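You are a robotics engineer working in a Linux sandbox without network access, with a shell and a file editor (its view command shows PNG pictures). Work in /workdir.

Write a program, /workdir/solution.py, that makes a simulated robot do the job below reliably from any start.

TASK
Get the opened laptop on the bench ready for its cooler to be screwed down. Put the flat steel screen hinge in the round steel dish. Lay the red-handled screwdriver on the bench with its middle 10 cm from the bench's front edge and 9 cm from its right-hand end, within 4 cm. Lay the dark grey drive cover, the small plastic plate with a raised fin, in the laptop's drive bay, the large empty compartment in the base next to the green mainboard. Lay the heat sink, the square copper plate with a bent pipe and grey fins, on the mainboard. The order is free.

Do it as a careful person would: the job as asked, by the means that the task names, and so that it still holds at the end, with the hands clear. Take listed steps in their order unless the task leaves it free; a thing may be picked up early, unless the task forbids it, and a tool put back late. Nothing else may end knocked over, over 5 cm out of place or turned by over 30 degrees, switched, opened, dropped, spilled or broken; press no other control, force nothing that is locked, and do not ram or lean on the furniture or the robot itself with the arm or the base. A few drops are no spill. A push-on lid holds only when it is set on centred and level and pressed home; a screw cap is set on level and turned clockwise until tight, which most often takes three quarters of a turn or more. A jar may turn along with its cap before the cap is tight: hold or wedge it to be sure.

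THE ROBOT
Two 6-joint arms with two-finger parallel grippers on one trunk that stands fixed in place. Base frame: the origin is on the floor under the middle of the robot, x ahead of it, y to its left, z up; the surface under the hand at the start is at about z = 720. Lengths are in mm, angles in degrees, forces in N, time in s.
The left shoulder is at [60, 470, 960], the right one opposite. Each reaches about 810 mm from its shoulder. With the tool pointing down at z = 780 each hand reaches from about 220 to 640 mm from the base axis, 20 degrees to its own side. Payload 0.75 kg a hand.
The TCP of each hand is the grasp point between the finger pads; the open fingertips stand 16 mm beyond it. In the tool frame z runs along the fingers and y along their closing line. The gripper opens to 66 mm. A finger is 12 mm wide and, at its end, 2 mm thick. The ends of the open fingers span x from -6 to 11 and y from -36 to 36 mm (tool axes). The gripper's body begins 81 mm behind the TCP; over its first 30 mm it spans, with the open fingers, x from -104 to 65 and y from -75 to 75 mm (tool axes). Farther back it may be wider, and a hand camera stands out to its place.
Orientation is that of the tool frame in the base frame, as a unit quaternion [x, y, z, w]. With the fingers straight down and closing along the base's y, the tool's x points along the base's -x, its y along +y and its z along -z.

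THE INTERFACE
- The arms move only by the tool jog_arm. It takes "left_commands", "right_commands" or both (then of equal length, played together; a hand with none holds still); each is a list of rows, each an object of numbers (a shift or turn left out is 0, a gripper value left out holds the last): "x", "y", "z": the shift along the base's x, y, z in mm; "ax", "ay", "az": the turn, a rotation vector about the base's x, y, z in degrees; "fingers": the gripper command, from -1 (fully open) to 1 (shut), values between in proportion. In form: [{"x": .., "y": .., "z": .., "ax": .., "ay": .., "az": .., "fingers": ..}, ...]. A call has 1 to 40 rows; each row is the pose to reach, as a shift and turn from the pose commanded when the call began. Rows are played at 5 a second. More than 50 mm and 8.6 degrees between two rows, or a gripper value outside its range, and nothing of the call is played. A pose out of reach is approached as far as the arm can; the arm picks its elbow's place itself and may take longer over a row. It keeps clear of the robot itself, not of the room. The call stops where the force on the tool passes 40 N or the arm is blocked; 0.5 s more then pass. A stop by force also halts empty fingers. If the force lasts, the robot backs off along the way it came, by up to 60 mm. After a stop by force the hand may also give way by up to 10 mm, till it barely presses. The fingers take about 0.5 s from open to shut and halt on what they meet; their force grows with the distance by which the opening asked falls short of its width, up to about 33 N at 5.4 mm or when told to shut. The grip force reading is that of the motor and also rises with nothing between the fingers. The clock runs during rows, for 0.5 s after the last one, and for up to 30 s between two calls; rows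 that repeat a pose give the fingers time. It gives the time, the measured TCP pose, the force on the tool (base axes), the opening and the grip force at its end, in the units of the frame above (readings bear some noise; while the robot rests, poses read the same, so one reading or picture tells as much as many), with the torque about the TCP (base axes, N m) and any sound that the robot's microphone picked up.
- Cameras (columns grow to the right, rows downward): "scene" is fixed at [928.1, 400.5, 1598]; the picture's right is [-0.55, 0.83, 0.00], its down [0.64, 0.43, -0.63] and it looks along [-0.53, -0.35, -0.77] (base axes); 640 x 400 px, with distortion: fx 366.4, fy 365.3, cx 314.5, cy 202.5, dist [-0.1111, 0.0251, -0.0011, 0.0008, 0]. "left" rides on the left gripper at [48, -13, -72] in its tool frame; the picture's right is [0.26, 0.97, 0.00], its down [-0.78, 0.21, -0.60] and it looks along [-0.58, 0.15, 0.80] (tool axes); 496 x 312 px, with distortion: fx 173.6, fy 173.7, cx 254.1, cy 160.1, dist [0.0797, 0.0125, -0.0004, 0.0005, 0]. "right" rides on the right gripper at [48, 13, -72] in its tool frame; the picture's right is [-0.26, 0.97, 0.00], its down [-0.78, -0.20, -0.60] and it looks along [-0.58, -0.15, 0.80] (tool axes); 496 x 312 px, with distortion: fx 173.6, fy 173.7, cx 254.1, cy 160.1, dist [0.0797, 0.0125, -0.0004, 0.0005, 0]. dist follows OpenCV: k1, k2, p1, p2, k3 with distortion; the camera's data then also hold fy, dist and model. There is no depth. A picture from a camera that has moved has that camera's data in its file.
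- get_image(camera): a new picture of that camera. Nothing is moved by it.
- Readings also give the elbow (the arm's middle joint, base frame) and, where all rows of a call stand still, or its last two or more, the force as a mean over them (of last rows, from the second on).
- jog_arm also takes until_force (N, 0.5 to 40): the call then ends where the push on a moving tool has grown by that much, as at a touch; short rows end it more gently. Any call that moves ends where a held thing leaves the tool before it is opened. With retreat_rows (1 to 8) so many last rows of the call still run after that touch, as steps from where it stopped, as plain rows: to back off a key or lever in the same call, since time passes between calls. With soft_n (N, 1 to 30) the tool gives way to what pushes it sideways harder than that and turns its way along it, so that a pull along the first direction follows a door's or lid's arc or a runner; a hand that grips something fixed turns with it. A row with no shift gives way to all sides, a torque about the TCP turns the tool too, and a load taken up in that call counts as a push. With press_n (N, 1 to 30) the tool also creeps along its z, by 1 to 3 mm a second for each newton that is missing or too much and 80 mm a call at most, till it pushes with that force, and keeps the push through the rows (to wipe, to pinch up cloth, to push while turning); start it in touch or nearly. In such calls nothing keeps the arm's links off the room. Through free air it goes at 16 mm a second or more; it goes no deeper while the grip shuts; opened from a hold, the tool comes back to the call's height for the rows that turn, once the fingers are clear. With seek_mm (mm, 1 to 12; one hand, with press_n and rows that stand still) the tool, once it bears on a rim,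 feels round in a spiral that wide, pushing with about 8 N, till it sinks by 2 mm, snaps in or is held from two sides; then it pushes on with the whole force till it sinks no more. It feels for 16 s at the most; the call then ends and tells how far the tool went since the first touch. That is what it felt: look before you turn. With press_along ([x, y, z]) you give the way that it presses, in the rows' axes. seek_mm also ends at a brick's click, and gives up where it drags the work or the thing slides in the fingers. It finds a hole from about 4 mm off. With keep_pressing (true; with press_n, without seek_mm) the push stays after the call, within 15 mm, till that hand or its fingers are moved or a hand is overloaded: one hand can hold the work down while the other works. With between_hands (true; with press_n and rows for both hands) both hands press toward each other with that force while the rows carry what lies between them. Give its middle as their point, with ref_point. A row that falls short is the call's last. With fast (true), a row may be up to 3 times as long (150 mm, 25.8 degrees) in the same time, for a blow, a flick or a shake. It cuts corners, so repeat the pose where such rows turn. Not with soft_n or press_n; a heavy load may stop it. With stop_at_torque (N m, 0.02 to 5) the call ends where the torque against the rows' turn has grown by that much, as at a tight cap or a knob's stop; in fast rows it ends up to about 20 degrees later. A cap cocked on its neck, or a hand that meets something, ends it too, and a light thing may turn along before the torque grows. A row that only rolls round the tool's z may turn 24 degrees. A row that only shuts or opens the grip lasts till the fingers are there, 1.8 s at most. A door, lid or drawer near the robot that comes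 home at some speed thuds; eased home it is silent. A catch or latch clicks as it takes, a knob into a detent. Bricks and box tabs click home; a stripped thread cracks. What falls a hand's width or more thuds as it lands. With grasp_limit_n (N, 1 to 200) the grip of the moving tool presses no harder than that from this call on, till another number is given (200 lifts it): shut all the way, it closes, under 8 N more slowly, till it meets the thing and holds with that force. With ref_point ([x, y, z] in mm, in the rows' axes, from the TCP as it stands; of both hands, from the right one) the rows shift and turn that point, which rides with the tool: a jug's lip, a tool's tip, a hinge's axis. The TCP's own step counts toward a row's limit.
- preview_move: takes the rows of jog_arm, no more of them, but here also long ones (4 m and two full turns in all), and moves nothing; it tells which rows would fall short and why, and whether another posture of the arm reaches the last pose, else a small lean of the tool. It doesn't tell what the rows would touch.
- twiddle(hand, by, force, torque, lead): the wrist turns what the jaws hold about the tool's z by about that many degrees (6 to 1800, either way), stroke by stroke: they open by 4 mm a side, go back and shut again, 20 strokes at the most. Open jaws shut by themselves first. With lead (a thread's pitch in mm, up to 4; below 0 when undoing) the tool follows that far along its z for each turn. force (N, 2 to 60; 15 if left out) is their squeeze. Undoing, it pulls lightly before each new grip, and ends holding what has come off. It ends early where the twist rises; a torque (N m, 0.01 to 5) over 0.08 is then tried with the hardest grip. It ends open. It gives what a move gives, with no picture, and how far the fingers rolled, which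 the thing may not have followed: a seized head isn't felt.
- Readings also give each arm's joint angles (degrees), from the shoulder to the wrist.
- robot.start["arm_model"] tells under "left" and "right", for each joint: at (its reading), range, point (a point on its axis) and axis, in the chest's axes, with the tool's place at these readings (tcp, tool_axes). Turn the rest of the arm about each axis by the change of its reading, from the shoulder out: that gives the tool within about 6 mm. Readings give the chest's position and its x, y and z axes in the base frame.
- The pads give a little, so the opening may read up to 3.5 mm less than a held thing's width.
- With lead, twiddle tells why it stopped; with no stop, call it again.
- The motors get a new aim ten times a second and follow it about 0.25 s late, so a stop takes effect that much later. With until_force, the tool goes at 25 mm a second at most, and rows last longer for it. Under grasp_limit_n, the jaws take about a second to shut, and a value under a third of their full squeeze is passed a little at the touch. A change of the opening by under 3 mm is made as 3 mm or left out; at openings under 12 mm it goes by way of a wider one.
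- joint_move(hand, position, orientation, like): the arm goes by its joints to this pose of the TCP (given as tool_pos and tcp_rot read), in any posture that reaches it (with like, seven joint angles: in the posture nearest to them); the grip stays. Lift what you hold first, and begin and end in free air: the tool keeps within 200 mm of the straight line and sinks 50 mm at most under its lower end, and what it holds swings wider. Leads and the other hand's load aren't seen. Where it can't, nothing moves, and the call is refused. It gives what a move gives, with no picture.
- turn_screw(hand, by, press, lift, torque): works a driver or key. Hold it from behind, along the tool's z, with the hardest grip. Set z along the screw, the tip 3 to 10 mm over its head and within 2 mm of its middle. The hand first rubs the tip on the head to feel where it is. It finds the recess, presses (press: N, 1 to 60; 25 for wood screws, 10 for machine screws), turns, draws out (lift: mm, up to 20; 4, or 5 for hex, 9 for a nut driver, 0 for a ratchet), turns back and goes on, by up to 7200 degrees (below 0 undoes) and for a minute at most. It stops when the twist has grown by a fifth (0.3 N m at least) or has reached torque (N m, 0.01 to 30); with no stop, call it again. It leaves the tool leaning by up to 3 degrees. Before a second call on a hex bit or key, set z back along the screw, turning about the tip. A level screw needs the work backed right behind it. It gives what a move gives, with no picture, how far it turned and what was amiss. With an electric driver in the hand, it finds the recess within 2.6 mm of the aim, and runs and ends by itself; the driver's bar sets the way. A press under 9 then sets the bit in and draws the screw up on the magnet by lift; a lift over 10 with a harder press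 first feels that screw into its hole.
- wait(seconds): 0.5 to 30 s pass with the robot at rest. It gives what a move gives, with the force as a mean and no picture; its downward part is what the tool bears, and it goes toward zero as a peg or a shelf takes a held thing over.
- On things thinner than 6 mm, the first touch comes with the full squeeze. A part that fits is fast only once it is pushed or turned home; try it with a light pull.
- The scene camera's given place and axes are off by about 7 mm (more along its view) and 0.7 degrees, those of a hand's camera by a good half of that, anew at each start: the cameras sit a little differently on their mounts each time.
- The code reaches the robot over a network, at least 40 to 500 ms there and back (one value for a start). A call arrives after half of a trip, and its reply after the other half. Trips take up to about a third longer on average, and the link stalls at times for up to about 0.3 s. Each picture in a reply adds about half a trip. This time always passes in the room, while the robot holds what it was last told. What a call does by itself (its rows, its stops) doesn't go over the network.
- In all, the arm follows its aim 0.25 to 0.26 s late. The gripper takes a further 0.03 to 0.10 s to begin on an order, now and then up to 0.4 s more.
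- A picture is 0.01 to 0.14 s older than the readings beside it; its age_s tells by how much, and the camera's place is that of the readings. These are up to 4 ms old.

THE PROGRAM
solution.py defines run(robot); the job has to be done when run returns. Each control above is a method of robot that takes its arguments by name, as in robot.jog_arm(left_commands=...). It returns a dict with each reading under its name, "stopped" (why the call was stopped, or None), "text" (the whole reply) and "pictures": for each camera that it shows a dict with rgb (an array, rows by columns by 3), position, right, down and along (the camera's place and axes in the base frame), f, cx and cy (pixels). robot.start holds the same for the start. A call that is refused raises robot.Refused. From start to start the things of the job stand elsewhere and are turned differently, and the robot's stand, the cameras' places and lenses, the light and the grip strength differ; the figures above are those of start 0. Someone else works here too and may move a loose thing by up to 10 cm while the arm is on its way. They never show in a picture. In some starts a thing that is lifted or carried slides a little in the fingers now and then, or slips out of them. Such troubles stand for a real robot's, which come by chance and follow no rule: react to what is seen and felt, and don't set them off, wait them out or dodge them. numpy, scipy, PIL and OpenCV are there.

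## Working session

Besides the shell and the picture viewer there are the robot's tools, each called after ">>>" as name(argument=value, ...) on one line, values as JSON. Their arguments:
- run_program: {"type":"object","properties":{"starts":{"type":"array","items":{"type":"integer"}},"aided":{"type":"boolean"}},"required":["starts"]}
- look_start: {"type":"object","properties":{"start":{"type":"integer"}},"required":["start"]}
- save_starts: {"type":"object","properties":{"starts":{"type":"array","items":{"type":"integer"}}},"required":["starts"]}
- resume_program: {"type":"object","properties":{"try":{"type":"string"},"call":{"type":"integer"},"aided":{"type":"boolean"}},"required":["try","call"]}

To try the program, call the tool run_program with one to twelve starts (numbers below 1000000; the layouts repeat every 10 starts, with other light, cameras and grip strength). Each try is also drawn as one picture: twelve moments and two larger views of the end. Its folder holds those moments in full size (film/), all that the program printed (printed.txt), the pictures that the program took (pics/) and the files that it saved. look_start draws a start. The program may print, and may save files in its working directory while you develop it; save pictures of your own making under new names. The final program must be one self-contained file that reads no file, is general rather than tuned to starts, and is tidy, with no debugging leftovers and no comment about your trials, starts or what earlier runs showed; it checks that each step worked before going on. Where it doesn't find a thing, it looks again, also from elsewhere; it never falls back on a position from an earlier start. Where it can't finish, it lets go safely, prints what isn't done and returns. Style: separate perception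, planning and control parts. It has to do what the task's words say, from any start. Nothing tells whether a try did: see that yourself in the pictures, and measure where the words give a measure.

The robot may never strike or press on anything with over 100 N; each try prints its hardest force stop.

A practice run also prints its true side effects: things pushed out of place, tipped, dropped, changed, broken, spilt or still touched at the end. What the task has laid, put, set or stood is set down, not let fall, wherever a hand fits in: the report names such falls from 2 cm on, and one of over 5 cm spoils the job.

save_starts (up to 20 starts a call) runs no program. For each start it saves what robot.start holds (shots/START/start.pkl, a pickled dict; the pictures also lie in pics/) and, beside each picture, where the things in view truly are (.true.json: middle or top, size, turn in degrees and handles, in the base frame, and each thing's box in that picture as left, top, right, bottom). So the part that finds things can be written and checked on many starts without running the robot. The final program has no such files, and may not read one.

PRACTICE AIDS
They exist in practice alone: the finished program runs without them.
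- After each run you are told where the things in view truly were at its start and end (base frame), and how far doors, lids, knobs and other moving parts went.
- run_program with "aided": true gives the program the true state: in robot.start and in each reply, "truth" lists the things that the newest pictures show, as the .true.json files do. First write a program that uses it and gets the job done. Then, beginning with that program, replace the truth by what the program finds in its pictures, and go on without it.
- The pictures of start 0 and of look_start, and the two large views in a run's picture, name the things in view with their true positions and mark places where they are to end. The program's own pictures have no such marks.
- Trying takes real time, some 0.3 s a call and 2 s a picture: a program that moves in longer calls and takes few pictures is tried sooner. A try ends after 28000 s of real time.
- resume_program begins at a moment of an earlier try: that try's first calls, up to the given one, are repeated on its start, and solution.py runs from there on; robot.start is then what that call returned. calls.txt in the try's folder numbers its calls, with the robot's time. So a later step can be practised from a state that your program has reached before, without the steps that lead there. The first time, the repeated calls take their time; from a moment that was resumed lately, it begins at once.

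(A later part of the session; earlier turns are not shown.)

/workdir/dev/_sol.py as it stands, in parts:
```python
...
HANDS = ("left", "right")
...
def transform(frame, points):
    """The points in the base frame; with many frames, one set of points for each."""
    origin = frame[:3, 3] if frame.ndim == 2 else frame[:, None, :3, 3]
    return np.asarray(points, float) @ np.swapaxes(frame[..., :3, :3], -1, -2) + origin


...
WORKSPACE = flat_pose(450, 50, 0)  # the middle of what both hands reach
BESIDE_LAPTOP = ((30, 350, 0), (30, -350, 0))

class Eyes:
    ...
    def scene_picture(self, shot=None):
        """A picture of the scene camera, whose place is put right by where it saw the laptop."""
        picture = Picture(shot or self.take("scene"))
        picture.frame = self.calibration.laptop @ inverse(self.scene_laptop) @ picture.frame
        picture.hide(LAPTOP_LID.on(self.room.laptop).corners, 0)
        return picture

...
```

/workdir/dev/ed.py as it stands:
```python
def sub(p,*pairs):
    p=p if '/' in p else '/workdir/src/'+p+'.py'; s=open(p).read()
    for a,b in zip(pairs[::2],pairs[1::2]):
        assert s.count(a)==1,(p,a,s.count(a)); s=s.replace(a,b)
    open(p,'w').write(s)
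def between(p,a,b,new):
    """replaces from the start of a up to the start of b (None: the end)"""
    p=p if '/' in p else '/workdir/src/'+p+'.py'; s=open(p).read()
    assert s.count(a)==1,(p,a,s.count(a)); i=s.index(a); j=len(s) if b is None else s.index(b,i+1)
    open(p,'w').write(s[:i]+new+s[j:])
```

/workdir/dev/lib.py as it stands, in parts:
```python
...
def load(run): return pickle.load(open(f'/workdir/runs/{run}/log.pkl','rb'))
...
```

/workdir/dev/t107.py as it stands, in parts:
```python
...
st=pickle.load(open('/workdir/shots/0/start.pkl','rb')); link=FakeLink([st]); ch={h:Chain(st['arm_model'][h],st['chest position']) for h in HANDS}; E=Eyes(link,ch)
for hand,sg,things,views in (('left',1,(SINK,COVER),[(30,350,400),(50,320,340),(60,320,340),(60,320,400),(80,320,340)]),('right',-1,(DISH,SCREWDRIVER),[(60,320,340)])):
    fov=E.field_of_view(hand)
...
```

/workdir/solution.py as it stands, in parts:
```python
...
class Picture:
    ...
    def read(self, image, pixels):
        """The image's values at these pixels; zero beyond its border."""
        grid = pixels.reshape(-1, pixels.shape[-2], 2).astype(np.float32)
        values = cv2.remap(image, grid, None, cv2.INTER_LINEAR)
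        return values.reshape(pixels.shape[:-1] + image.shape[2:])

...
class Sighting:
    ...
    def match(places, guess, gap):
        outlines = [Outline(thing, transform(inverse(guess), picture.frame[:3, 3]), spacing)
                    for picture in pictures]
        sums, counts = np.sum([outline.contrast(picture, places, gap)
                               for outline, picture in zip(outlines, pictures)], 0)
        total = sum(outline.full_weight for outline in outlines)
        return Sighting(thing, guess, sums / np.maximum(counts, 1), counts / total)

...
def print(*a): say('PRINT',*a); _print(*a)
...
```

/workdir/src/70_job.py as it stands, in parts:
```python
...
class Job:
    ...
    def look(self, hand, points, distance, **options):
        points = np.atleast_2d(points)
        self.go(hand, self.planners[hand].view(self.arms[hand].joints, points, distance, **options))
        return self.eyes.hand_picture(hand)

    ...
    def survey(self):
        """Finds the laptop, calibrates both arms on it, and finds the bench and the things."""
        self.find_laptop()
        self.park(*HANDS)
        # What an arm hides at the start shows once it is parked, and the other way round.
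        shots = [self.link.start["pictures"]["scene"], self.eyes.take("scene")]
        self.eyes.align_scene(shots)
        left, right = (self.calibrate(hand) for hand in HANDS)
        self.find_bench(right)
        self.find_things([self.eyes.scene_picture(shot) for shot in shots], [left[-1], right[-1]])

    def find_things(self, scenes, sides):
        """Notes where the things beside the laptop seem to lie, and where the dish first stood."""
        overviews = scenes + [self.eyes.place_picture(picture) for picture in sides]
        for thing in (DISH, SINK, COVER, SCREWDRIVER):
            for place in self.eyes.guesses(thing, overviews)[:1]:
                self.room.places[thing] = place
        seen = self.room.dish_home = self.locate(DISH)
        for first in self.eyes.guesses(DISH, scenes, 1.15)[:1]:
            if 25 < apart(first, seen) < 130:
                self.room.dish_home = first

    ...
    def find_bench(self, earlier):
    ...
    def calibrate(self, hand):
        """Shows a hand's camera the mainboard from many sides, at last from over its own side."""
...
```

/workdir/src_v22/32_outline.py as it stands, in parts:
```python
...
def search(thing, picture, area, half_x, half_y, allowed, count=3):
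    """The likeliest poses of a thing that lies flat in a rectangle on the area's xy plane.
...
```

```bash
cd /workdir/dev; sed -i 's/\[(30,350,400),(50,320,340).*(80,320,340)\]/[(45,335,340),(45,330,360),(50,330,340)]/; s/\[(60,320,340)\]/[(45,335,340),(50,330,340)]/' t107.py; python3 t107.py | tail -5
cat > e.py <<'EOF'
from ed import *
sub('35_eyes','((30, 350, 0), (30, -350, 0))','((50, 330, 0), (50, -330, 0))')
between('70_job','        left, right = (self.calibrate','    def find_things(','''        sides = []
        for hand, side in zip(HANDS, transform(self.room.laptop, BESIDE_LAPTOP)):
            pictures = self.calibrate(hand)
            sides += [pictures[-1], self.look(hand, side, 340, yaw=0, lean=0)]
        self.find_bench(pictures)
        self.find_things([self.eyes.scene_picture(shot) for shot in shots], sides)

''')
EOF
python3 e.py; sed -n '/def survey/,/def find_things/p' ../src/70_job.py
```

```text
left (45, 335, 340) [('heat sink', 0.31), ('drive cover', 1.0)] [978, 978, 978, 978, 978, 978]
left (45, 330, 360) [('heat sink', 0.31), ('drive cover', 1.0)] [998, 998, 998, 998, 998, 998]
left (50, 330, 340) [('heat sink', 0.31), ('drive cover', 1.0)] [978, 978, 978, 978, 978, 978]
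right (45, 335, 340) [('dish', 0.0), ('screwdriver', 0.9)] [980, 980, 980, 980, 980, 980]
right (50, 330, 340) [('dish', 0.0), ('screwdriver', 1.0)] [980, 980, 980, 980, 980, 980]
    def survey(self):
        """Finds the laptop, calibrates both arms on it, and finds the bench and the things."""
        self.find_laptop()
        self.park(*HANDS)
        # What an arm hides at the start shows once it is parked, and the other way round.
        shots = [self.link.start["pictures"]["scene"], self.eyes.take("scene")]
        self.eyes.align_scene(shots)
        sides = []
        for hand, side in zip(HANDS, transform(self.room.laptop, BESIDE_LAPTOP)):
            pictures = self.calibrate(hand)
            sides += [pictures[-1], self.look(hand, side, 340, yaw=0, lean=0)]
        self.find_bench(pictures)
        self.find_things([self.eyes.scene_picture(shot) for shot in shots], sides)

    def find_things(self, scenes, sides):
```

```bash
cd /workdir/dev; cat > e.py <<'EOF'
from ed import *
sub('70_job','''        sides = []
''','''        views, sides = {}, []
''','''            pictures = self.calibrate(hand)
            sides += [pictures[-1], self.look(hand, side, 340, yaw=0, lean=0)]
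        self.find_bench(pictures)
''','''            views[hand] = self.calibrate(hand)
            sides += [views[hand][-1], self.look(hand, side, 340, yaw=0, lean=0)]
        self.find_bench(views["right"])
''')
EOF
python3 e.py; cat build.py; python3 build.py; cat > lint.py <<'EOF'
import ast,re,collections,sys
s=open('/workdir/solution.py').read(); t=ast.parse(s)
used=collections.Counter()
for n in ast.walk(t):
    if isinstance(n,ast.Name) and isinstance(n.ctx,ast.Load): used[n.id]+=1
    if isinstance(n,ast.Attribute) and isinstance(n.ctx,ast.Load): used[n.attr]+=1
    if isinstance(n,ast.keyword) and n.arg: used[n.arg]+=0
defs=set()
for n in ast.walk(t):
    if isinstance(n,(ast.FunctionDef,ast.ClassDef)): defs.add(n.name)
    if isinstance(n,ast.Name) and isinstance(n.ctx,ast.Store): defs.add(n.id)
    if isinstance(n,ast.Attribute) and isinstance(n.ctx,ast.Store): defs.add(n.attr)
    if isinstance(n,ast.alias): defs.add(n.asname or n.name)
print('unused',sorted(d for d in defs if not used[d]))
for f in ast.walk(t):
    if isinstance(f,ast.FunctionDef):
        L={n.id for n in ast.walk(f) if isinstance(n,ast.Name) and isinstance(n.ctx,ast.Load)}
        S={n.id for n in ast.walk(f) if isinstance(n,ast.Name) and isinstance(n.ctx,ast.Store)}|{a.arg for a in f.args.args}
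        u=S-L-{'_','self'}
        if u: print(f.name,u)
        if f.end_lineno-f.lineno>32: print('long',f.name,f.end_lineno-f.lineno)
ls=s.split('\n')
for i,l in enumerate(ls):
    if len(l)>100 or l!=l.rstrip(): print('line',i+1)
    if re.match(r'(def|class|@) ?',l) and re.match(r'(def |class |@)',l) and not ls[i-1].startswith('@') and not (ls[i-1]=='' and (ls[i-2]=='' or ls[i-2].startswith('# ='))): print('blank',i+1,l)
    if l=='' and ls[i-1]=='' and ls[i-2]=='': print('3 blanks',i+1)
print(len(ls),'lines'); print([ (i+1,l.strip()) for i,l in enumerate(ls) if re.search(r'open\(|pickle|truth|trial|start \d|TODO|print\(',l)])
EOF
python3 lint.py
```

```text
import glob,sys
def source(extra=(),upto='99'):
    return ''.join(open(f).read() for f in sorted(glob.glob('/workdir/src/*.py')) if f.split('/')[-1][:2]<=upto)+''.join(open(f).read() for f in extra)
if __name__=='__main__':
    open('/workdir/solution.py','w').write(source(sys.argv[1:]).rstrip()+'\n')
unused ['_', '__init__', 'brighter']
long match_maps 41
2136 lines
[(2106, 'print(f"{task.thing.name}: {trouble}")'), (2129, 'print(trouble)'), (2131, 'print(f"Not done: {undone}." if undone else "All four things are at their places.")')]
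```

>>> run_program(starts=[1000,1001,1002,1003,1004,1005,1006,1007,1008,1009])

```text
start 1000: the program ran to its end; ended at 429 s after 194 calls; force stops 0; side effects: none; picture: runs/032_start1000/film.png
truly, at the start (base frame, mm): steel screen hinge middle [365.0, -55.0, 739.0], turned -90.0 degrees; screw dish middle [385.0, -327.0, 741.0], turned 144.0 degrees; red screwdriver middle [584.0, -197.0, 729.0], turned -157.0 degrees; repair bench top [638.0, 383.0, 720.0], turned -90.0 degrees; grey drive cover middle [571.0, 440.0, 733.0], turned -121.0 degrees; laptop drive bay top [433.0, 168.0, 723.0], turned -90.0 degrees; copper heat sink middle [409.0, 367.0, 725.0], turned -66.0 degrees; green mainboard middle [424.0, 18.0, 734.0], turned -90.0 degrees; opened laptop middle [451.0, 70.0, 731.0], turned -90.0 degrees; laptop screen lid middle [641.0, 69.0, 835.0], turned to 124.0 degrees (shut 0.0, open 124.0); silver fan rotor middle [532.0, 13.0, 743.0], turned to 0.0 degrees (shut 0.0, open 360.0); silver blower fan middle [538.0, 13.0, 742.0], turned -76.0 degrees; white antenna wire middle [694.0, 254.0, 721.0]; white ribbon cable middle [632.0, -381.0, 721.0], its own corners [[598.0, -367.0, 720.0], [659.0, -405.0, 720.0], [666.0, -395.0, 720.0], [605.0, -357.0, 720.0]], 100% lying open
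truly, at the end (base frame, mm): steel screen hinge middle [410.0, -311.0, 737.0], turned -150.0 degrees; screw dish middle [406.0, -309.0, 741.0], turned 144.0 degrees; red screwdriver middle [367.0, -370.0, 728.0], turned -29.0 degrees; repair bench top [638.0, 383.0, 720.0], turned -90.0 degrees; grey drive cover middle [436.0, 164.0, 735.0], turned -90.0 degrees; laptop drive bay top [433.0, 168.0, 723.0], turned -90.0 degrees; copper heat sink middle [429.0, 4.0, 742.0], turned 48.0 degrees; green mainboard middle [424.0, 18.0, 734.0], turned -90.0 degrees
truly, parts that move: laptop screen lid turns from 0 (shut) to 124 (open) degrees: 124 at the start, 124 to 124.3 on the way, 124.3 at the end; silver fan rotor turns from 0 (shut) to 360 (open) degrees: 0 at the start, 0 to 0 on the way, 0 at the end; mainboard start button slides from 0 (shut) to 1 (open) mm: -0 at the start, -0 to -0 on the way, -0 at the end; grey fan rotor turns from 0 (shut) to 360 (open) degrees: 0 at the start, 0 to 0 on the way, 0 at the end
All four things are at their places.

start 1001: the program ran to its end; ended at 409 s after 188 calls; force stops 0; side effects: none; picture: runs/032_start1001/film.png
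truly, at the start (base frame, mm): steel screen hinge middle [365.0, -55.0, 739.0], turned -90.0 degrees; screw dish middle [383.0, -329.0, 741.0], turned -164.0 degrees; red screwdriver middle [558.0, -172.0, 729.0], turned -38.0 degrees; repair bench top [638.0, 383.0, 720.0], turned -90.0 degrees; grey drive cover middle [567.0, 423.0, 733.0], turned -107.0 degrees; laptop drive bay top [433.0, 168.0, 723.0], turned -90.0 degrees; copper heat sink middle [407.0, 355.0, 725.0], turned 102.0 degrees; green mainboard middle [424.0, 18.0, 734.0], turned -90.0 degrees; opened laptop middle [451.0, 70.0, 731.0], turned -90.0 degrees; silver fan rotor middle [532.0, 13.0, 743.0], turned to 0.0 degrees (shut 0.0, open 360.0); silver blower fan middle [538.0, 13.0, 742.0], turned -76.0 degrees; laptop screen lid middle [641.0, 69.0, 835.0], turned to 124.0 degrees (shut 0.0, open 124.0)
truly, at the end (base frame, mm): steel screen hinge middle [401.0, -294.0, 737.0], turned -148.0 degrees; screw dish middle [397.0, -294.0, 741.0], turned -160.0 degrees; red screwdriver middle [368.0, -369.0, 728.0], turned -15.0 degrees; repair bench top [638.0, 383.0, 720.0], turned -90.0 degrees; grey drive cover middle [437.0, 166.0, 735.0], turned -90.0 degrees; laptop drive bay top [433.0, 168.0, 723.0], turned -90.0 degrees; copper heat sink middle [428.0, 1.0, 742.0], turned 48.0 degrees; green mainboard middle [424.0, 18.0, 734.0], turned -90.0 degrees
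truly, parts that move: silver fan rotor turns from 0 (shut) to 360 (open) degrees: 0 at the start, 0 to 0 on the way, 0 at the end; laptop screen lid turns from 0 (shut) to 124 (open) degrees: 124 at the start, 124 to 124 on the way, 124 at the end; mainboard start button slides from 0 (shut) to 1 (open) mm: -0 at the start, -0 to -0 on the way, -0 at the end; grey fan rotor turns from 0 (shut) to 360 (open) degrees: 0 at the start, 0 to 0 on the way, 0 at the end
All four things are at their places.

start 1002: the program ran to its end; ended at 315 s after 159 calls; force stops 0; side effects: none; picture: runs/032_start1002/film.png
truly, at the start (base frame, mm): steel screen hinge middle [315.0, -55.0, 739.0], turned -90.0 degrees; screw dish middle [290.0, -262.0, 741.0], turned 14.0 degrees; red screwdriver middle [585.0, -194.0, 729.0], turned -67.0 degrees; repair bench top [588.0, 383.0, 720.0], turned -90.0 degrees; grey drive cover middle [475.0, 379.0, 733.0], turned 175.0 degrees; laptop drive bay top [383.0, 168.0, 723.0], turned -90.0 degrees; copper heat sink middle [319.0, 482.0, 725.0], turned 45.0 degrees; green mainboard middle [374.0, 18.0, 734.0], turned -90.0 degrees; silver fan rotor middle [482.0, 13.0, 743.0], turned to 0.0 degrees (shut 0.0, open 360.0); silver blower fan middle [488.0, 13.0, 742.0], turned -76.0 degrees; opened laptop middle [401.0, 70.0, 731.0], turned -90.0 degrees; laptop screen lid middle [591.0, 69.0, 835.0], turned to 124.0 degrees (shut 0.0, open 124.0); white ribbon cable middle [582.0, -381.0, 721.0], its own corners [[548.0, -367.0, 720.0], [609.0, -405.0, 720.0], [616.0, -395.0, 720.0], [555.0, -357.0, 720.0]], 100% lying open
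truly, at the end (base frame, mm): steel screen hinge middle [289.0, -266.0, 737.0], turned -119.0 degrees; screw dish middle [289.0, -262.0, 741.0], turned 14.0 degrees; red screwdriver middle [328.0, -369.0, 728.0], turned 0.0 degrees; grey drive cover middle [378.0, 172.0, 735.0], turned 90.0 degrees; laptop drive bay top [383.0, 168.0, 723.0], turned -90.0 degrees; copper heat sink middle [378.0, 5.0, 742.0], turned 48.0 degrees; green mainboard middle [374.0, 18.0, 734.0], turned -90.0 degrees; white ribbon cable middle [582.0, -381.0, 721.0], its own corners [[548.0, -367.0, 720.0], [609.0, -405.0, 720.0], [616.0, -395.0, 720.0], [555.0, -357.0, 720.0]], 100% lying open
truly, parts that move: silver fan rotor turns from 0 (shut) to 360 (open) degrees: 0 at the start, 0 to 0 on the way, 0 at the end; laptop screen lid turns from 0 (shut) to 124 (open) degrees: 124 at the start, 124 to 124 on the way, 124 at the end; mainboard start button slides from 0 (shut) to 1 (open) mm: -0 at the start, -0 to -0 on the way, -0 at the end; grey fan rotor turns from 0 (shut) to 360 (open) degrees: 0 at the start, 0 to 0 on the way, 0 at the end
All four things are at their places.

start 1003: the program ran to its end; ended at 468 s after 230 calls; force stops 0; side effects: none; picture: runs/032_start1003/film.png
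truly, at the start (base frame, mm): steel screen hinge middle [415.0, -55.0, 739.0], turned -90.0 degrees; screw dish middle [464.0, -213.0, 741.0], turned -158.0 degrees; red screwdriver middle [646.0, -194.0, 729.0], turned -173.0 degrees; repair bench top [688.0, 383.0, 720.0], turned -90.0 degrees; grey drive cover middle [609.0, 319.0, 733.0], turned 52.0 degrees; laptop drive bay top [483.0, 168.0, 723.0], turned -90.0 degrees; copper heat sink middle [438.0, 363.0, 725.0], turned -87.0 degrees; green mainboard middle [474.0, 18.0, 734.0], turned -90.0 degrees; opened laptop middle [501.0, 70.0, 731.0], turned -90.0 degrees; silver fan rotor middle [582.0, 13.0, 743.0], turned to 0.0 degrees (shut 0.0, open 360.0); silver blower fan middle [588.0, 13.0, 742.0], turned -76.0 degrees; laptop screen lid middle [691.0, 69.0, 835.0], turned to 124.0 degrees (shut 0.0, open 124.0)
truly, at the end (base frame, mm): steel screen hinge middle [453.0, -228.0, 737.0], turned -121.0 degrees; screw dish middle [456.0, -226.0, 741.0], turned -172.0 degrees; red screwdriver middle [427.0, -348.0, 728.0], turned -163.0 degrees; repair bench top [688.0, 383.0, 720.0], turned -90.0 degrees; grey drive cover middle [471.0, 171.0, 735.0], turned 89.0 degrees; laptop drive bay top [483.0, 168.0, 723.0], turned -90.0 degrees; copper heat sink middle [475.0, 5.0, 742.0], turned 47.0 degrees; green mainboard middle [474.0, 18.0, 734.0], turned -90.0 degrees
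truly, parts that move: silver fan rotor turns from 0 (shut) to 360 (open) degrees: 0 at the start, 0 to 0 on the way, 0 at the end; laptop screen lid turns from 0 (shut) to 124 (open) degrees: 124 at the start, 124 to 124 on the way, 124 at the end; mainboard start button slides from 0 (shut) to 1 (open) mm: -0 at the start, -0 to -0 on the way, -0 at the end
screwdriver: the dish has been moved
All four things are at their places.

start 1004: the program ran to its end; ended at 454 s after 220 calls; force stops 0; side effects: none; picture: runs/032_start1004/film.png
truly, at the start (base frame, mm): steel screen hinge middle [365.0, -55.0, 739.0], turned -90.0 degrees; screw dish middle [381.0, -199.0, 741.0], turned -94.0 degrees; red screwdriver middle [577.0, -259.0, 729.0], turned 95.0 degrees; repair bench top [638.0, 383.0, 720.0], turned -90.0 degrees; grey drive cover middle [559.0, 309.0, 733.0], turned -88.0 degrees; laptop drive bay top [433.0, 168.0, 723.0], turned -90.0 degrees; copper heat sink middle [383.0, 446.0, 725.0], turned 2.0 degrees; green mainboard middle [424.0, 18.0, 734.0], turned -90.0 degrees; silver fan rotor middle [532.0, 13.0, 743.0], turned to 0.0 degrees (shut 0.0, open 360.0); silver blower fan middle [538.0, 13.0, 742.0], turned -76.0 degrees; opened laptop middle [451.0, 70.0, 731.0], turned -90.0 degrees; laptop screen lid middle [641.0, 69.0, 835.0], turned to 124.0 degrees (shut 0.0, open 124.0); white ribbon cable middle [632.0, -381.0, 721.0], its own corners [[598.0, -367.0, 720.0], [659.0, -405.0, 720.0], [666.0, -395.0, 720.0], [605.0, -357.0, 720.0]], 100% lying open
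truly, at the end (base frame, mm): steel screen hinge middle [383.0, -200.0, 737.0], turned -120.0 degrees; screw dish middle [381.0, -199.0, 741.0], turned -94.0 degrees; red screwdriver middle [375.0, -345.0, 728.0], turned 45.0 degrees; repair bench top [638.0, 383.0, 720.0], turned -90.0 degrees; grey drive cover middle [447.0, 163.0, 735.0], turned -91.0 degrees; laptop drive bay top [433.0, 168.0, 723.0], turned -90.0 degrees; copper heat sink middle [426.0, 4.0, 742.0], turned 47.0 degrees; green mainboard middle [424.0, 18.0, 734.0], turned -90.0 degrees
truly, parts that move: silver fan rotor turns from 0 (shut) to 360 (open) degrees: 0 at the start, 0 to 0 on the way, 0 at the end; laptop screen lid turns from 0 (shut) to 124 (open) degrees: 124 at the start, 124 to 124 on the way, 124 at the end; mainboard start button slides from 0 (shut) to 1 (open) mm: -0 at the start, -0 to -0 on the way, -0 at the end; grey fan rotor turns from 0 (shut) to 360 (open) degrees: 0 at the start, 0 to 0 on the way, 0 at the end
screwdriver: the right hand stopped in row 6 (right hand): the held thing left the tool; the commanded pose is now the measured one
screwdriver: the right hand stopped in row 5 (right hand): the held thing left the tool; the commanded pose is now the measured one
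All four things are at their places.

start 1005: the program ran to its end; ended at 369 s after 182 calls; force stops 0; side effects: none; picture: runs/032_start1005/film.png
truly, at the start (base frame, mm): steel screen hinge middle [415.0, -5.0, 739.0], turned -90.0 degrees; screw dish middle [395.0, -149.0, 741.0], turned 9.0 degrees; red screwdriver middle [612.0, -137.0, 729.0], turned -108.0 degrees; repair bench top [688.0, 433.0, 720.0], turned -90.0 degrees; grey drive cover middle [569.0, 501.0, 733.0], turned -176.0 degrees; laptop drive bay top [483.0, 218.0, 723.0], turned -90.0 degrees; copper heat sink middle [434.0, 377.0, 725.0], turned 1.0 degrees; green mainboard middle [474.0, 68.0, 734.0], turned -90.0 degrees; opened laptop middle [501.0, 120.0, 731.0], turned -90.0 degrees; silver fan rotor middle [582.0, 63.0, 743.0], turned to 0.0 degrees (shut 0.0, open 360.0); laptop screen lid middle [691.0, 119.0, 835.0], turned to 124.0 degrees (shut 0.0, open 124.0); silver blower fan middle [588.0, 63.0, 742.0], turned -76.0 degrees
truly, at the end (base frame, mm): steel screen hinge middle [395.0, -148.0, 737.0], turned -121.0 degrees; screw dish middle [395.0, -149.0, 741.0], turned 9.0 degrees; red screwdriver middle [425.0, -298.0, 728.0], turned -120.0 degrees; grey drive cover middle [472.0, 222.0, 735.0], turned 89.0 degrees; laptop drive bay top [483.0, 218.0, 723.0], turned -90.0 degrees; copper heat sink middle [477.0, 53.0, 742.0], turned 47.0 degrees; green mainboard middle [474.0, 68.0, 734.0], turned -90.0 degrees
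truly, parts that move: silver fan rotor turns from 0 (shut) to 360 (open) degrees: 0 at the start, 0 to 0 on the way, 0 at the end; laptop screen lid turns from 0 (shut) to 124 (open) degrees: 124 at the start, 124 to 124 on the way, 124 at the end; mainboard start button slides from 0 (shut) to 1 (open) mm: -0 at the start, -0 to -0 on the way, -0 at the end; grey fan rotor turns from 0 (shut) to 360 (open) degrees: 0 at the start, 0 to 0 on the way, 0 at the end
All four things are at their places.

start 1006: the program ran to its end; ended at 764 s after 314 calls; force stops 0; side effects: none; picture: runs/032_start1006/film.png
truly, at the start (base frame, mm): steel screen hinge middle [415.0, -5.0, 739.0], turned -90.0 degrees; screw dish middle [379.0, -138.0, 741.0], turned 1.0 degrees; red screwdriver middle [625.0, -137.0, 729.0], turned -131.0 degrees; repair bench top [688.0, 433.0, 720.0], turned -90.0 degrees; grey drive cover middle [595.0, 478.0, 733.0], turned 111.0 degrees; laptop drive bay top [483.0, 218.0, 723.0], turned -90.0 degrees; copper heat sink middle [389.0, 477.0, 725.0], turned -77.0 degrees; green mainboard middle [474.0, 68.0, 734.0], turned -90.0 degrees; opened laptop middle [501.0, 120.0, 731.0], turned -90.0 degrees; silver fan rotor middle [582.0, 63.0, 743.0], turned to 0.0 degrees (shut 0.0, open 360.0); silver blower fan middle [588.0, 63.0, 742.0], turned -76.0 degrees; laptop screen lid middle [691.0, 119.0, 835.0], turned to 124.0 degrees (shut 0.0, open 124.0)
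truly, at the end (base frame, mm): steel screen hinge middle [372.0, -151.0, 737.0], turned -140.0 degrees; screw dish middle [368.0, -153.0, 741.0], turned -19.0 degrees; red screwdriver middle [431.0, -295.0, 728.0], turned -138.0 degrees; repair bench top [688.0, 433.0, 720.0], turned -90.0 degrees; grey drive cover middle [496.0, 171.0, 735.0], turned 85.0 degrees; laptop drive bay top [502.0, 174.0, 723.0], turned -93.0 degrees; copper heat sink middle [489.0, 14.0, 742.0], turned 45.0 degrees; green mainboard middle [485.0, 26.0, 734.0], turned -93.0 degrees
truly, parts that move: silver fan rotor turns from 0 (shut) to 360 (open) degrees: 0 at the start, -0.6 to 0.3 on the way, 0.3 at the end; laptop screen lid turns from 0 (shut) to 124 (open) degrees: 124 at the start, 124 to 128.6 on the way, 128.6 at the end; mainboard start button slides from 0 (shut) to 1 (open) mm: -0 at the start, -0 to -0 on the way, -0 at the end; grey fan rotor turns from 0 (shut) to 360 (open) degrees: 0 at the start, 0 to 0 on the way, 0 at the end
screwdriver: the right hand stopped in row 1 (right hand): the held thing left the tool; the commanded pose is now the measured one
screwdriver: the right hand stopped in row 8 (right hand): the held thing left the tool; the commanded pose is now the measured one
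drive cover: the drive cover has been moved
All four things are at their places.

start 1007: the program ran to its end; ended at 378 s after 197 calls; force stops 0; side effects: none; picture: runs/032_start1007/film.png
truly, at the start (base frame, mm): steel screen hinge middle [415.0, -55.0, 739.0], turned -90.0 degrees; screw dish middle [451.0, -325.0, 741.0], turned 168.0 degrees; red screwdriver middle [620.0, -251.0, 729.0], turned 64.0 degrees; repair bench top [688.0, 383.0, 720.0], turned -90.0 degrees; grey drive cover middle [617.0, 388.0, 733.0], turned -137.0 degrees; laptop drive bay top [483.0, 168.0, 723.0], turned -90.0 degrees; copper heat sink middle [400.0, 407.0, 725.0], turned -62.0 degrees; green mainboard middle [474.0, 18.0, 734.0], turned -90.0 degrees; opened laptop middle [501.0, 70.0, 731.0], turned -90.0 degrees; silver fan rotor middle [582.0, 13.0, 743.0], turned to 0.0 degrees (shut 0.0, open 360.0); silver blower fan middle [588.0, 13.0, 742.0], turned -76.0 degrees; laptop screen lid middle [691.0, 69.0, 835.0], turned to 124.0 degrees (shut 0.0, open 124.0)
truly, at the end (base frame, mm): steel screen hinge middle [464.0, -299.0, 737.0], turned -149.0 degrees; screw dish middle [464.0, -299.0, 741.0], turned 164.0 degrees; red screwdriver middle [416.0, -368.0, 728.0], turned 166.0 degrees; repair bench top [688.0, 383.0, 720.0], turned -90.0 degrees; grey drive cover middle [496.0, 164.0, 735.0], turned -90.0 degrees; laptop drive bay top [483.0, 168.0, 723.0], turned -90.0 degrees; copper heat sink middle [477.0, 3.0, 742.0], turned 46.0 degrees; green mainboard middle [474.0, 18.0, 734.0], turned -90.0 degrees
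truly, parts that move: silver fan rotor turns from 0 (shut) to 360 (open) degrees: 0 at the start, 0 to 0 on the way, 0 at the end; laptop screen lid turns from 0 (shut) to 124 (open) degrees: 124 at the start, 124 to 124 on the way, 124 at the end; mainboard start button slides from 0 (shut) to 1 (open) mm: -0 at the start, -0 to -0 on the way, -0 at the end
All four things are at their places.

start 1008: the program ran to its end; ended at 297 s after 156 calls; force stops 0; side effects: none; picture: runs/032_start1008/film.png
truly, at the start (base frame, mm): steel screen hinge middle [365.0, -5.0, 739.0], turned -90.0 degrees; screw dish middle [377.0, -192.0, 741.0], turned -93.0 degrees; red screwdriver middle [538.0, -124.0, 729.0], turned -38.0 degrees; repair bench top [638.0, 434.0, 720.0], turned -90.0 degrees; grey drive cover middle [469.0, 505.0, 733.0], turned -148.0 degrees; laptop drive bay top [433.0, 218.0, 723.0], turned -90.0 degrees; copper heat sink middle [416.0, 371.0, 725.0], turned -90.0 degrees; green mainboard middle [424.0, 68.0, 734.0], turned -90.0 degrees; laptop screen lid middle [641.0, 120.0, 835.0], turned to 124.0 degrees (shut 0.0, open 124.0); opened laptop middle [451.0, 120.0, 731.0], turned -90.0 degrees; silver fan rotor middle [532.0, 63.0, 743.0], turned to 0.0 degrees (shut 0.0, open 360.0); silver blower fan middle [538.0, 63.0, 742.0], turned -76.0 degrees
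truly, at the end (base frame, mm): steel screen hinge middle [380.0, -191.0, 737.0], turned -120.0 degrees; screw dish middle [377.0, -192.0, 741.0], turned -93.0 degrees; red screwdriver middle [379.0, -295.0, 728.0], turned -17.0 degrees; repair bench top [638.0, 434.0, 720.0], turned -90.0 degrees; grey drive cover middle [438.0, 215.0, 735.0], turned -90.0 degrees; laptop drive bay top [433.0, 218.0, 723.0], turned -90.0 degrees; copper heat sink middle [423.0, 56.0, 742.0], turned 47.0 degrees; green mainboard middle [424.0, 68.0, 734.0], turned -90.0 degrees
truly, parts that move: laptop screen lid turns from 0 (shut) to 124 (open) degrees: 124 at the start, 124 to 124 on the way, 124 at the end; silver fan rotor turns from 0 (shut) to 360 (open) degrees: 0 at the start, 0 to 0 on the way, 0 at the end; mainboard start button slides from 0 (shut) to 1 (open) mm: -0 at the start, -0 to -0 on the way, -0 at the end; grey fan rotor turns from 0 (shut) to 360 (open) degrees: 0 at the start, 0 to 0 on the way, 0 at the end
All four things are at their places.

start 1009: the program ran to its end; ended at 357 s after 166 calls; force stops 0; side effects: none; picture: runs/032_start1009/film.png
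truly, at the start (base frame, mm): steel screen hinge middle [365.0, 45.0, 739.0], turned -90.0 degrees; screw dish middle [356.0, -136.0, 741.0], turned -56.0 degrees; red screwdriver middle [591.0, -138.0, 729.0], turned 167.0 degrees; repair bench top [638.0, 483.0, 720.0], turned -90.0 degrees; grey drive cover middle [548.0, 425.0, 733.0], turned -7.0 degrees; laptop drive bay top [433.0, 268.0, 723.0], turned -90.0 degrees; copper heat sink middle [402.0, 551.0, 725.0], turned -86.0 degrees; green mainboard middle [424.0, 118.0, 734.0], turned -90.0 degrees; opened laptop middle [451.0, 170.0, 731.0], turned -90.0 degrees; laptop screen lid middle [641.0, 169.0, 835.0], turned to 124.0 degrees (shut 0.0, open 124.0); silver fan rotor middle [532.0, 113.0, 743.0], turned to 0.0 degrees (shut 0.0, open 360.0); silver blower fan middle [538.0, 113.0, 742.0], turned -76.0 degrees
truly, at the end (base frame, mm): steel screen hinge middle [357.0, -136.0, 737.0], turned -118.0 degrees; screw dish middle [356.0, -136.0, 741.0], turned -56.0 degrees; red screwdriver middle [376.0, -242.0, 728.0], turned -15.0 degrees; repair bench top [638.0, 483.0, 720.0], turned -90.0 degrees; grey drive cover middle [438.0, 261.0, 735.0], turned -90.0 degrees; laptop drive bay top [433.0, 268.0, 723.0], turned -90.0 degrees; copper heat sink middle [427.0, 105.0, 742.0], turned 47.0 degrees; green mainboard middle [424.0, 118.0, 734.0], turned -90.0 degrees
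truly, parts that move: laptop screen lid turns from 0 (shut) to 124 (open) degrees: 124 at the start, 124 to 124.1 on the way, 124.1 at the end; silver fan rotor turns from 0 (shut) to 360 (open) degrees: 0 at the start, 0 to 0 on the way, 0 at the end
All four things are at their places.
```

View /workdir/runs/032_start1006/film.png

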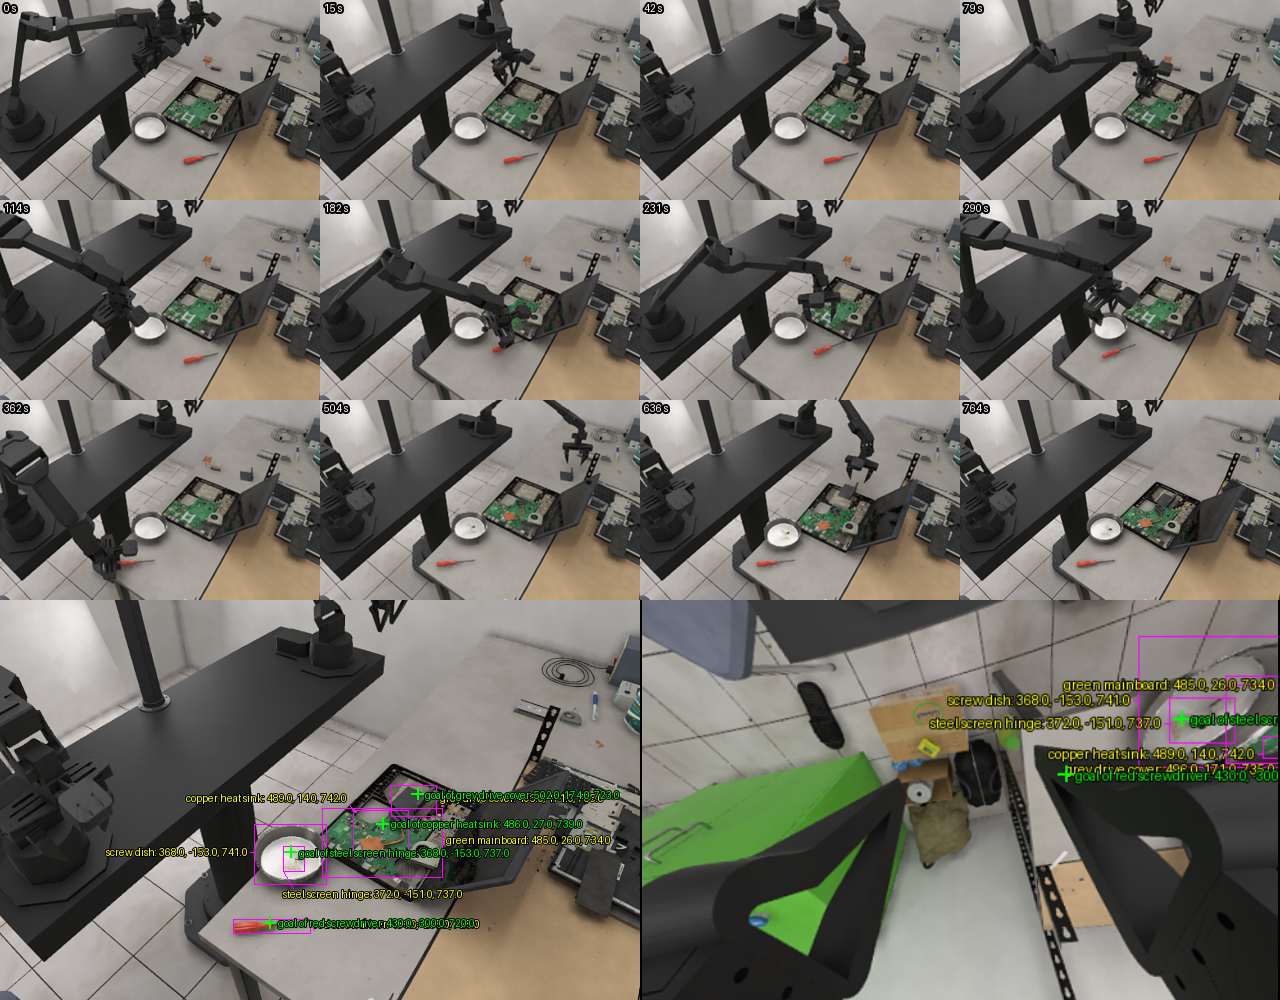

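```bash
cd /workdir/runs/032_start1006; ls; ls pics | grep png | tr '\n' ' '; wc calls.txt; head -5 calls.txt | cut -c1-300; cat printed.txt | cut -c1-200
```

```text
calls.txt
film
film.png
pics
printed.txt
solution.py
000_left.png 000_right.png 000_scene.png 001_scene.png 005_scene.png 006_left.png 009_left.png 012_left.png 015_left.png 018_left.png 020_left.png 023_left.png 026_left.png 028_left.png 029_right.png 033_right.png 036_right.png 040_right.png 043_right.png 045_right.png 048_right.png 051_right.png 053_right.png 056_right.png 058_right.png 061_right.png 064_right.png 066_right.png 069_right.png 071_right.png 074_right.png 076_right.png 079_right.png 081_right.png 093_right.png 095_right.png 099_right.png 101_right.png 104_right.png 106_right.png 109_right.png 111_right.png 113_right.png 127_right.png 129_right.png 133_right.png 135_right.png 138_right.png 141_right.png 144_right.png 146_right.png 148_right.png 157_right.png 168_right.png 170_right.png 172_right.png 175_right.png 177_right.png 179_right.png 189_right.png 202_right.png 205_left.png 208_left.png 211_left.png 232_left.png 234_left.png 237_left.png 239_left.png 251_left.png 255_left.png 257_left.png 261_left.png 263_left.png 267_left.png 269_left.png 271_left.png 274_left.png 278_left.png 294_left.png 297_left.png 299_left.png 301_left.png 319_left.png 322_right.png 324_right.png 326_right.png 328_right.png 330_right.png 341_right.png 343_right.png 345_right.png 347_right.png 349_right.png 352_right.png 354_right.png 356_right.png 358_right.png  314 1256 6319 calls.txt
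1 0.7 s get_image
2 4.3 s jog_arm
3 8.3 s jog_arm
4 8.8 s get_image
5 10.0 s get_image
screwdriver: the right hand stopped in row 1 (right hand): the held thing left the tool; the commanded pose is now the measured one
screwdriver: the right hand stopped in row 8 (right hand): the held thing left the tool; the commanded pose is now the measured one
drive cover: the drive cover has been moved
All four things are at their places.
```

```bash
cd /workdir/runs/032_start1006; sed -n 196,300p calls.txt | tr '\n' ';' | sed 's/ s jog_arm/j/g; s/ s get_image/P/g'; echo; python3 - <<'EOF'
import cv2, numpy as np, json
ids=[232,234,237,239,251,255,257,261,263,267,269,271,274,278,294,297]
ims=[]
for i in ids:
    im=cv2.imread(f'pics/{i:03d}_left.png'); j=json.load(open(f'pics/{i:03d}_left.json'))
    im=cv2.resize(im,(397,250)); cv2.putText(im,f"{i} {np.round(j['position']).astype(int)}",(3,240),0,0.55,(0,255,255),2); ims.append(im)
cv2.imwrite('/workdir/dev/m.png',np.vstack([np.hstack(ims[i:i+4]) for i in range(0,16,4)]))
print(j.keys())
EOF
```

```text
196 497.1j;197 497.6P;198 503.8j;199 504.2P;200 506.4j;201 506.9P;202 509.0j;203 510.8j;204 512.6j;205 514.4j;206 516.4j;207 518.4j;208 521.6j;209 523.4j;210 525.4j;211 527.4j;212 529.4j;213 529.9P;214 536.4j;215 541.0j;216 541.4P;217 543.5j;218 544.0P;219 546.4j;220 548.4j;221 553.5j;222 554.0P;223 558.5j;224 559.0P;225 563.6j;226 567.6j;227 568.1P;228 574.7j;229 575.2P;230 579.7j;231 580.1P;232 585.0j;233 589.0j;234 589.5P;235 596.5j;236 600.7j;237 601.2P;238 604.2j;239 606.0j;240 607.8j;241 609.6j;242 611.4j;243 613.4j;244 615.4j;245 617.2j;246 619.0j;247 620.8j;248 622.6j;249 624.4j;250 626.4j;251 628.4j;252 630.5j;253 630.9P;254 635.8j;255 636.3P;256 639.8j;257 640.3P;258 644.2j;259 644.7P;260 648.2j;261 650.0j;262 651.7j;263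 653.5j;264 655.5j;265 657.5j;266 659.3j;267 661.2j;268 663.0j;269 664.8j;270 666.6j;271 668.4j;272 670.2j;273 672.2j;274 674.2j;275 676.4j;276 676.8P;277 681.8j;278 684.8j;279 685.2P;280 688.1j;281 688.6P;282 692.2j;283 692.7P;284 697.3j;285 697.7P;286 700.6j;287 701.1P;288 703.3j;289 705.1j;290 706.9j;291 708.9j;292 711.5j;293 713.2j;294 715.2j;295 717.2j;296 719.4j;297 719.9P;298 723.5j;299 724.0P;300 730.5j;
dict_keys(['position', 'right', 'down', 'along', 'f', 'cx', 'cy', 'fy', 'dist', 'model', 'age_s'])
```

View /workdir/dev/m.png

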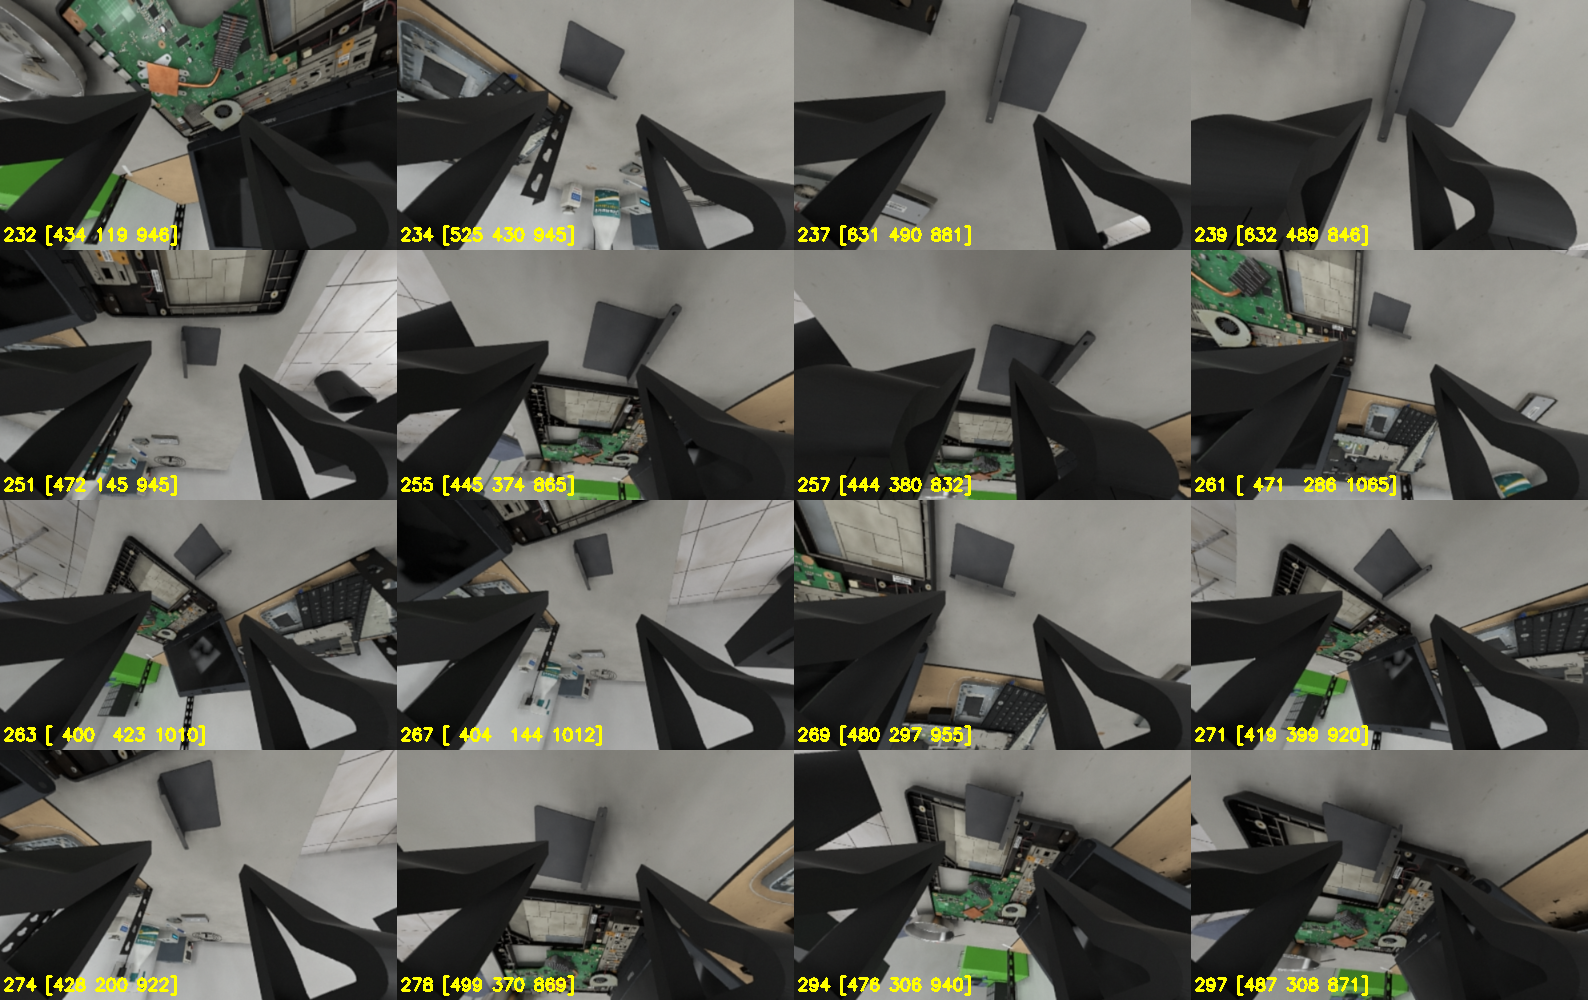

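```bash
cd /workdir; cp solution.py dev/final_v31.py; cp -r src src_v31; cat > dev/probe.py <<'EOF'
def run(robot):
    s = robot.start
    print(s["text"][:900])
    for cam in ("scene", "left", "right"):
        r = robot.get_image(camera=cam)
        if cam == "scene":
            for t in r.get("truth") or []:
                print(t["name"], t["centre"], t["yaw"], t.get("tilt"), t.get("foot_top_z"))
EOF
cp dev/probe.py solution.py
```

```text
(no output)
```

>>> resume_program(try="032_start1006", call=207, aided=true)

```text
start 1006: the program crashed; ended at 519 s after 1 calls; force stops 0; side effects: drive hatch is still touched; picture: runs/033_start1006/film.png
truly, at the start (base frame, mm): steel screen hinge middle [415.0, -5.0, 739.0], turned -90.0 degrees; screw dish middle [379.0, -138.0, 741.0], turned 1.0 degrees; red screwdriver middle [625.0, -137.0, 729.0], turned -131.0 degrees; repair bench top [688.0, 433.0, 720.0], turned -90.0 degrees; grey drive cover middle [595.0, 478.0, 733.0], turned 111.0 degrees; laptop drive bay top [483.0, 218.0, 723.0], turned -90.0 degrees; copper heat sink middle [389.0, 477.0, 725.0], turned -77.0 degrees; green mainboard middle [474.0, 68.0, 734.0], turned -90.0 degrees; opened laptop middle [501.0, 120.0, 731.0], turned -90.0 degrees; silver fan rotor middle [582.0, 63.0, 743.0], turned to 0.0 degrees (shut 0.0, open 360.0); silver blower fan middle [588.0, 63.0, 742.0], turned -76.0 degrees; laptop screen lid middle [691.0, 119.0, 835.0], turned to 124.0 degrees (shut 0.0, open 124.0)
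truly, at the end (base frame, mm): steel screen hinge middle [380.0, -137.0, 737.0], turned -120.0 degrees; screw dish middle [379.0, -138.0, 741.0], turned 1.0 degrees; red screwdriver middle [431.0, -295.0, 728.0], turned -138.0 degrees; repair bench top [688.0, 433.0, 720.0], turned -90.0 degrees; grey drive cover middle [592.0, 482.0, 766.0], turned 115.0 degrees; laptop drive bay top [483.0, 218.0, 723.0], turned -90.0 degrees; copper heat sink middle [479.0, 53.0, 742.0], turned 49.0 degrees; green mainboard middle [474.0, 68.0, 734.0], turned -90.0 degrees; aluminium cover plate middle [640.0, 755.0, 731.0], turned 0.0 degrees; steel drive bracket middle [640.0, 755.0, 725.0], turned 0.0 degrees; black laptop keyboard middle [852.0, 414.0, 735.0], turned -11.0 degrees; silver top case middle [869.0, 418.0, 727.0], turned -90.0 degrees; old grey fan middle [750.0, 790.0, 724.0], turned -80.0 degrees; grey fan rotor middle [744.0, 791.0, 725.0], turned to 0.0 degrees (shut 0.0, open 360.0); opened laptop middle [501.0, 120.0, 731.0], turned -90.0 degrees; laptop screen lid middle [692.0, 119.0, 834.0], turned to 124.4 degrees (shut 0.0, open 124.0)
truly, parts that move: silver fan rotor turns from 0 (shut) to 360 (open) degrees: 0 at the start, 0 to 0 on the way, 0 at the end; laptop screen lid turns from 0 (shut) to 124 (open) degrees: 124 at the start, 124 to 124.4 on the way, 124.4 at the end; grey fan rotor turns from 0 (shut) to 360 (open) degrees: 0 at the start, 0 to 0 on the way, 0 at the end
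time_s: 518.4
left_tool_pos: [609.0, 515.9, 794.8]
left_tcp_rot: [0.837, -0.539, 0.09, 0.02]
left_contact_force: [0.2, 0.7, -8.6]
left_moment: [0.01, -0.48, 0.05]
left_gripper_width: 5.5
left_gripper_force: 32.9
left_joint angles: [-7.8, 46.5, 0.0, 69.6, 10.0, 57.9, 101.6]
left_elbow: [315.9, 504.9, 1123.0]
right_tool_pos: [241.4, -464.6, 1009.2]
right_tcp_rot: [-0.006, 1.0, 0.009, 0.011]
right_contact_force: [1.7, -0.9, -0.6]
right_moment: [0.01, 0.03, 0.01]
right_gripper_width: 66.0
right_gripper_force: 0.1
right_joint angles: [0.6, -34.7, 0.0, 130.7, 1.0, 82.6, -0.3]
right_elbow: [-61.8, -470.9, 1241.0]
left joints allow a turn about the tool's z of: [270.0, -70.0]
chest position: [-0.0, -0.1, 960.1]
chest axes: [[1.0, 0.0, 0.0], [0.0, 1.0, 0.0], [0.0, 0.0, 1.0]]
steel screen hinge [380.0, -137.0, 737.0] -120.0 0 [734.0, 741.0]
screw dish [379.0, -138.0, 741.0] 1.0 0 [720.0, 762.0]
red screwdriver [431.0, -295.0, 728.0] -138.0 30 [715.0, 741.0]
Traceback (most recent call last):
  File "solution.py", line 8, in run
    print(t["name"], t["centre"], t["yaw"], t.get("tilt"), t.get("foot_top_z"))
                     ~^^^^^^^^^^
KeyError: 'centre'
```

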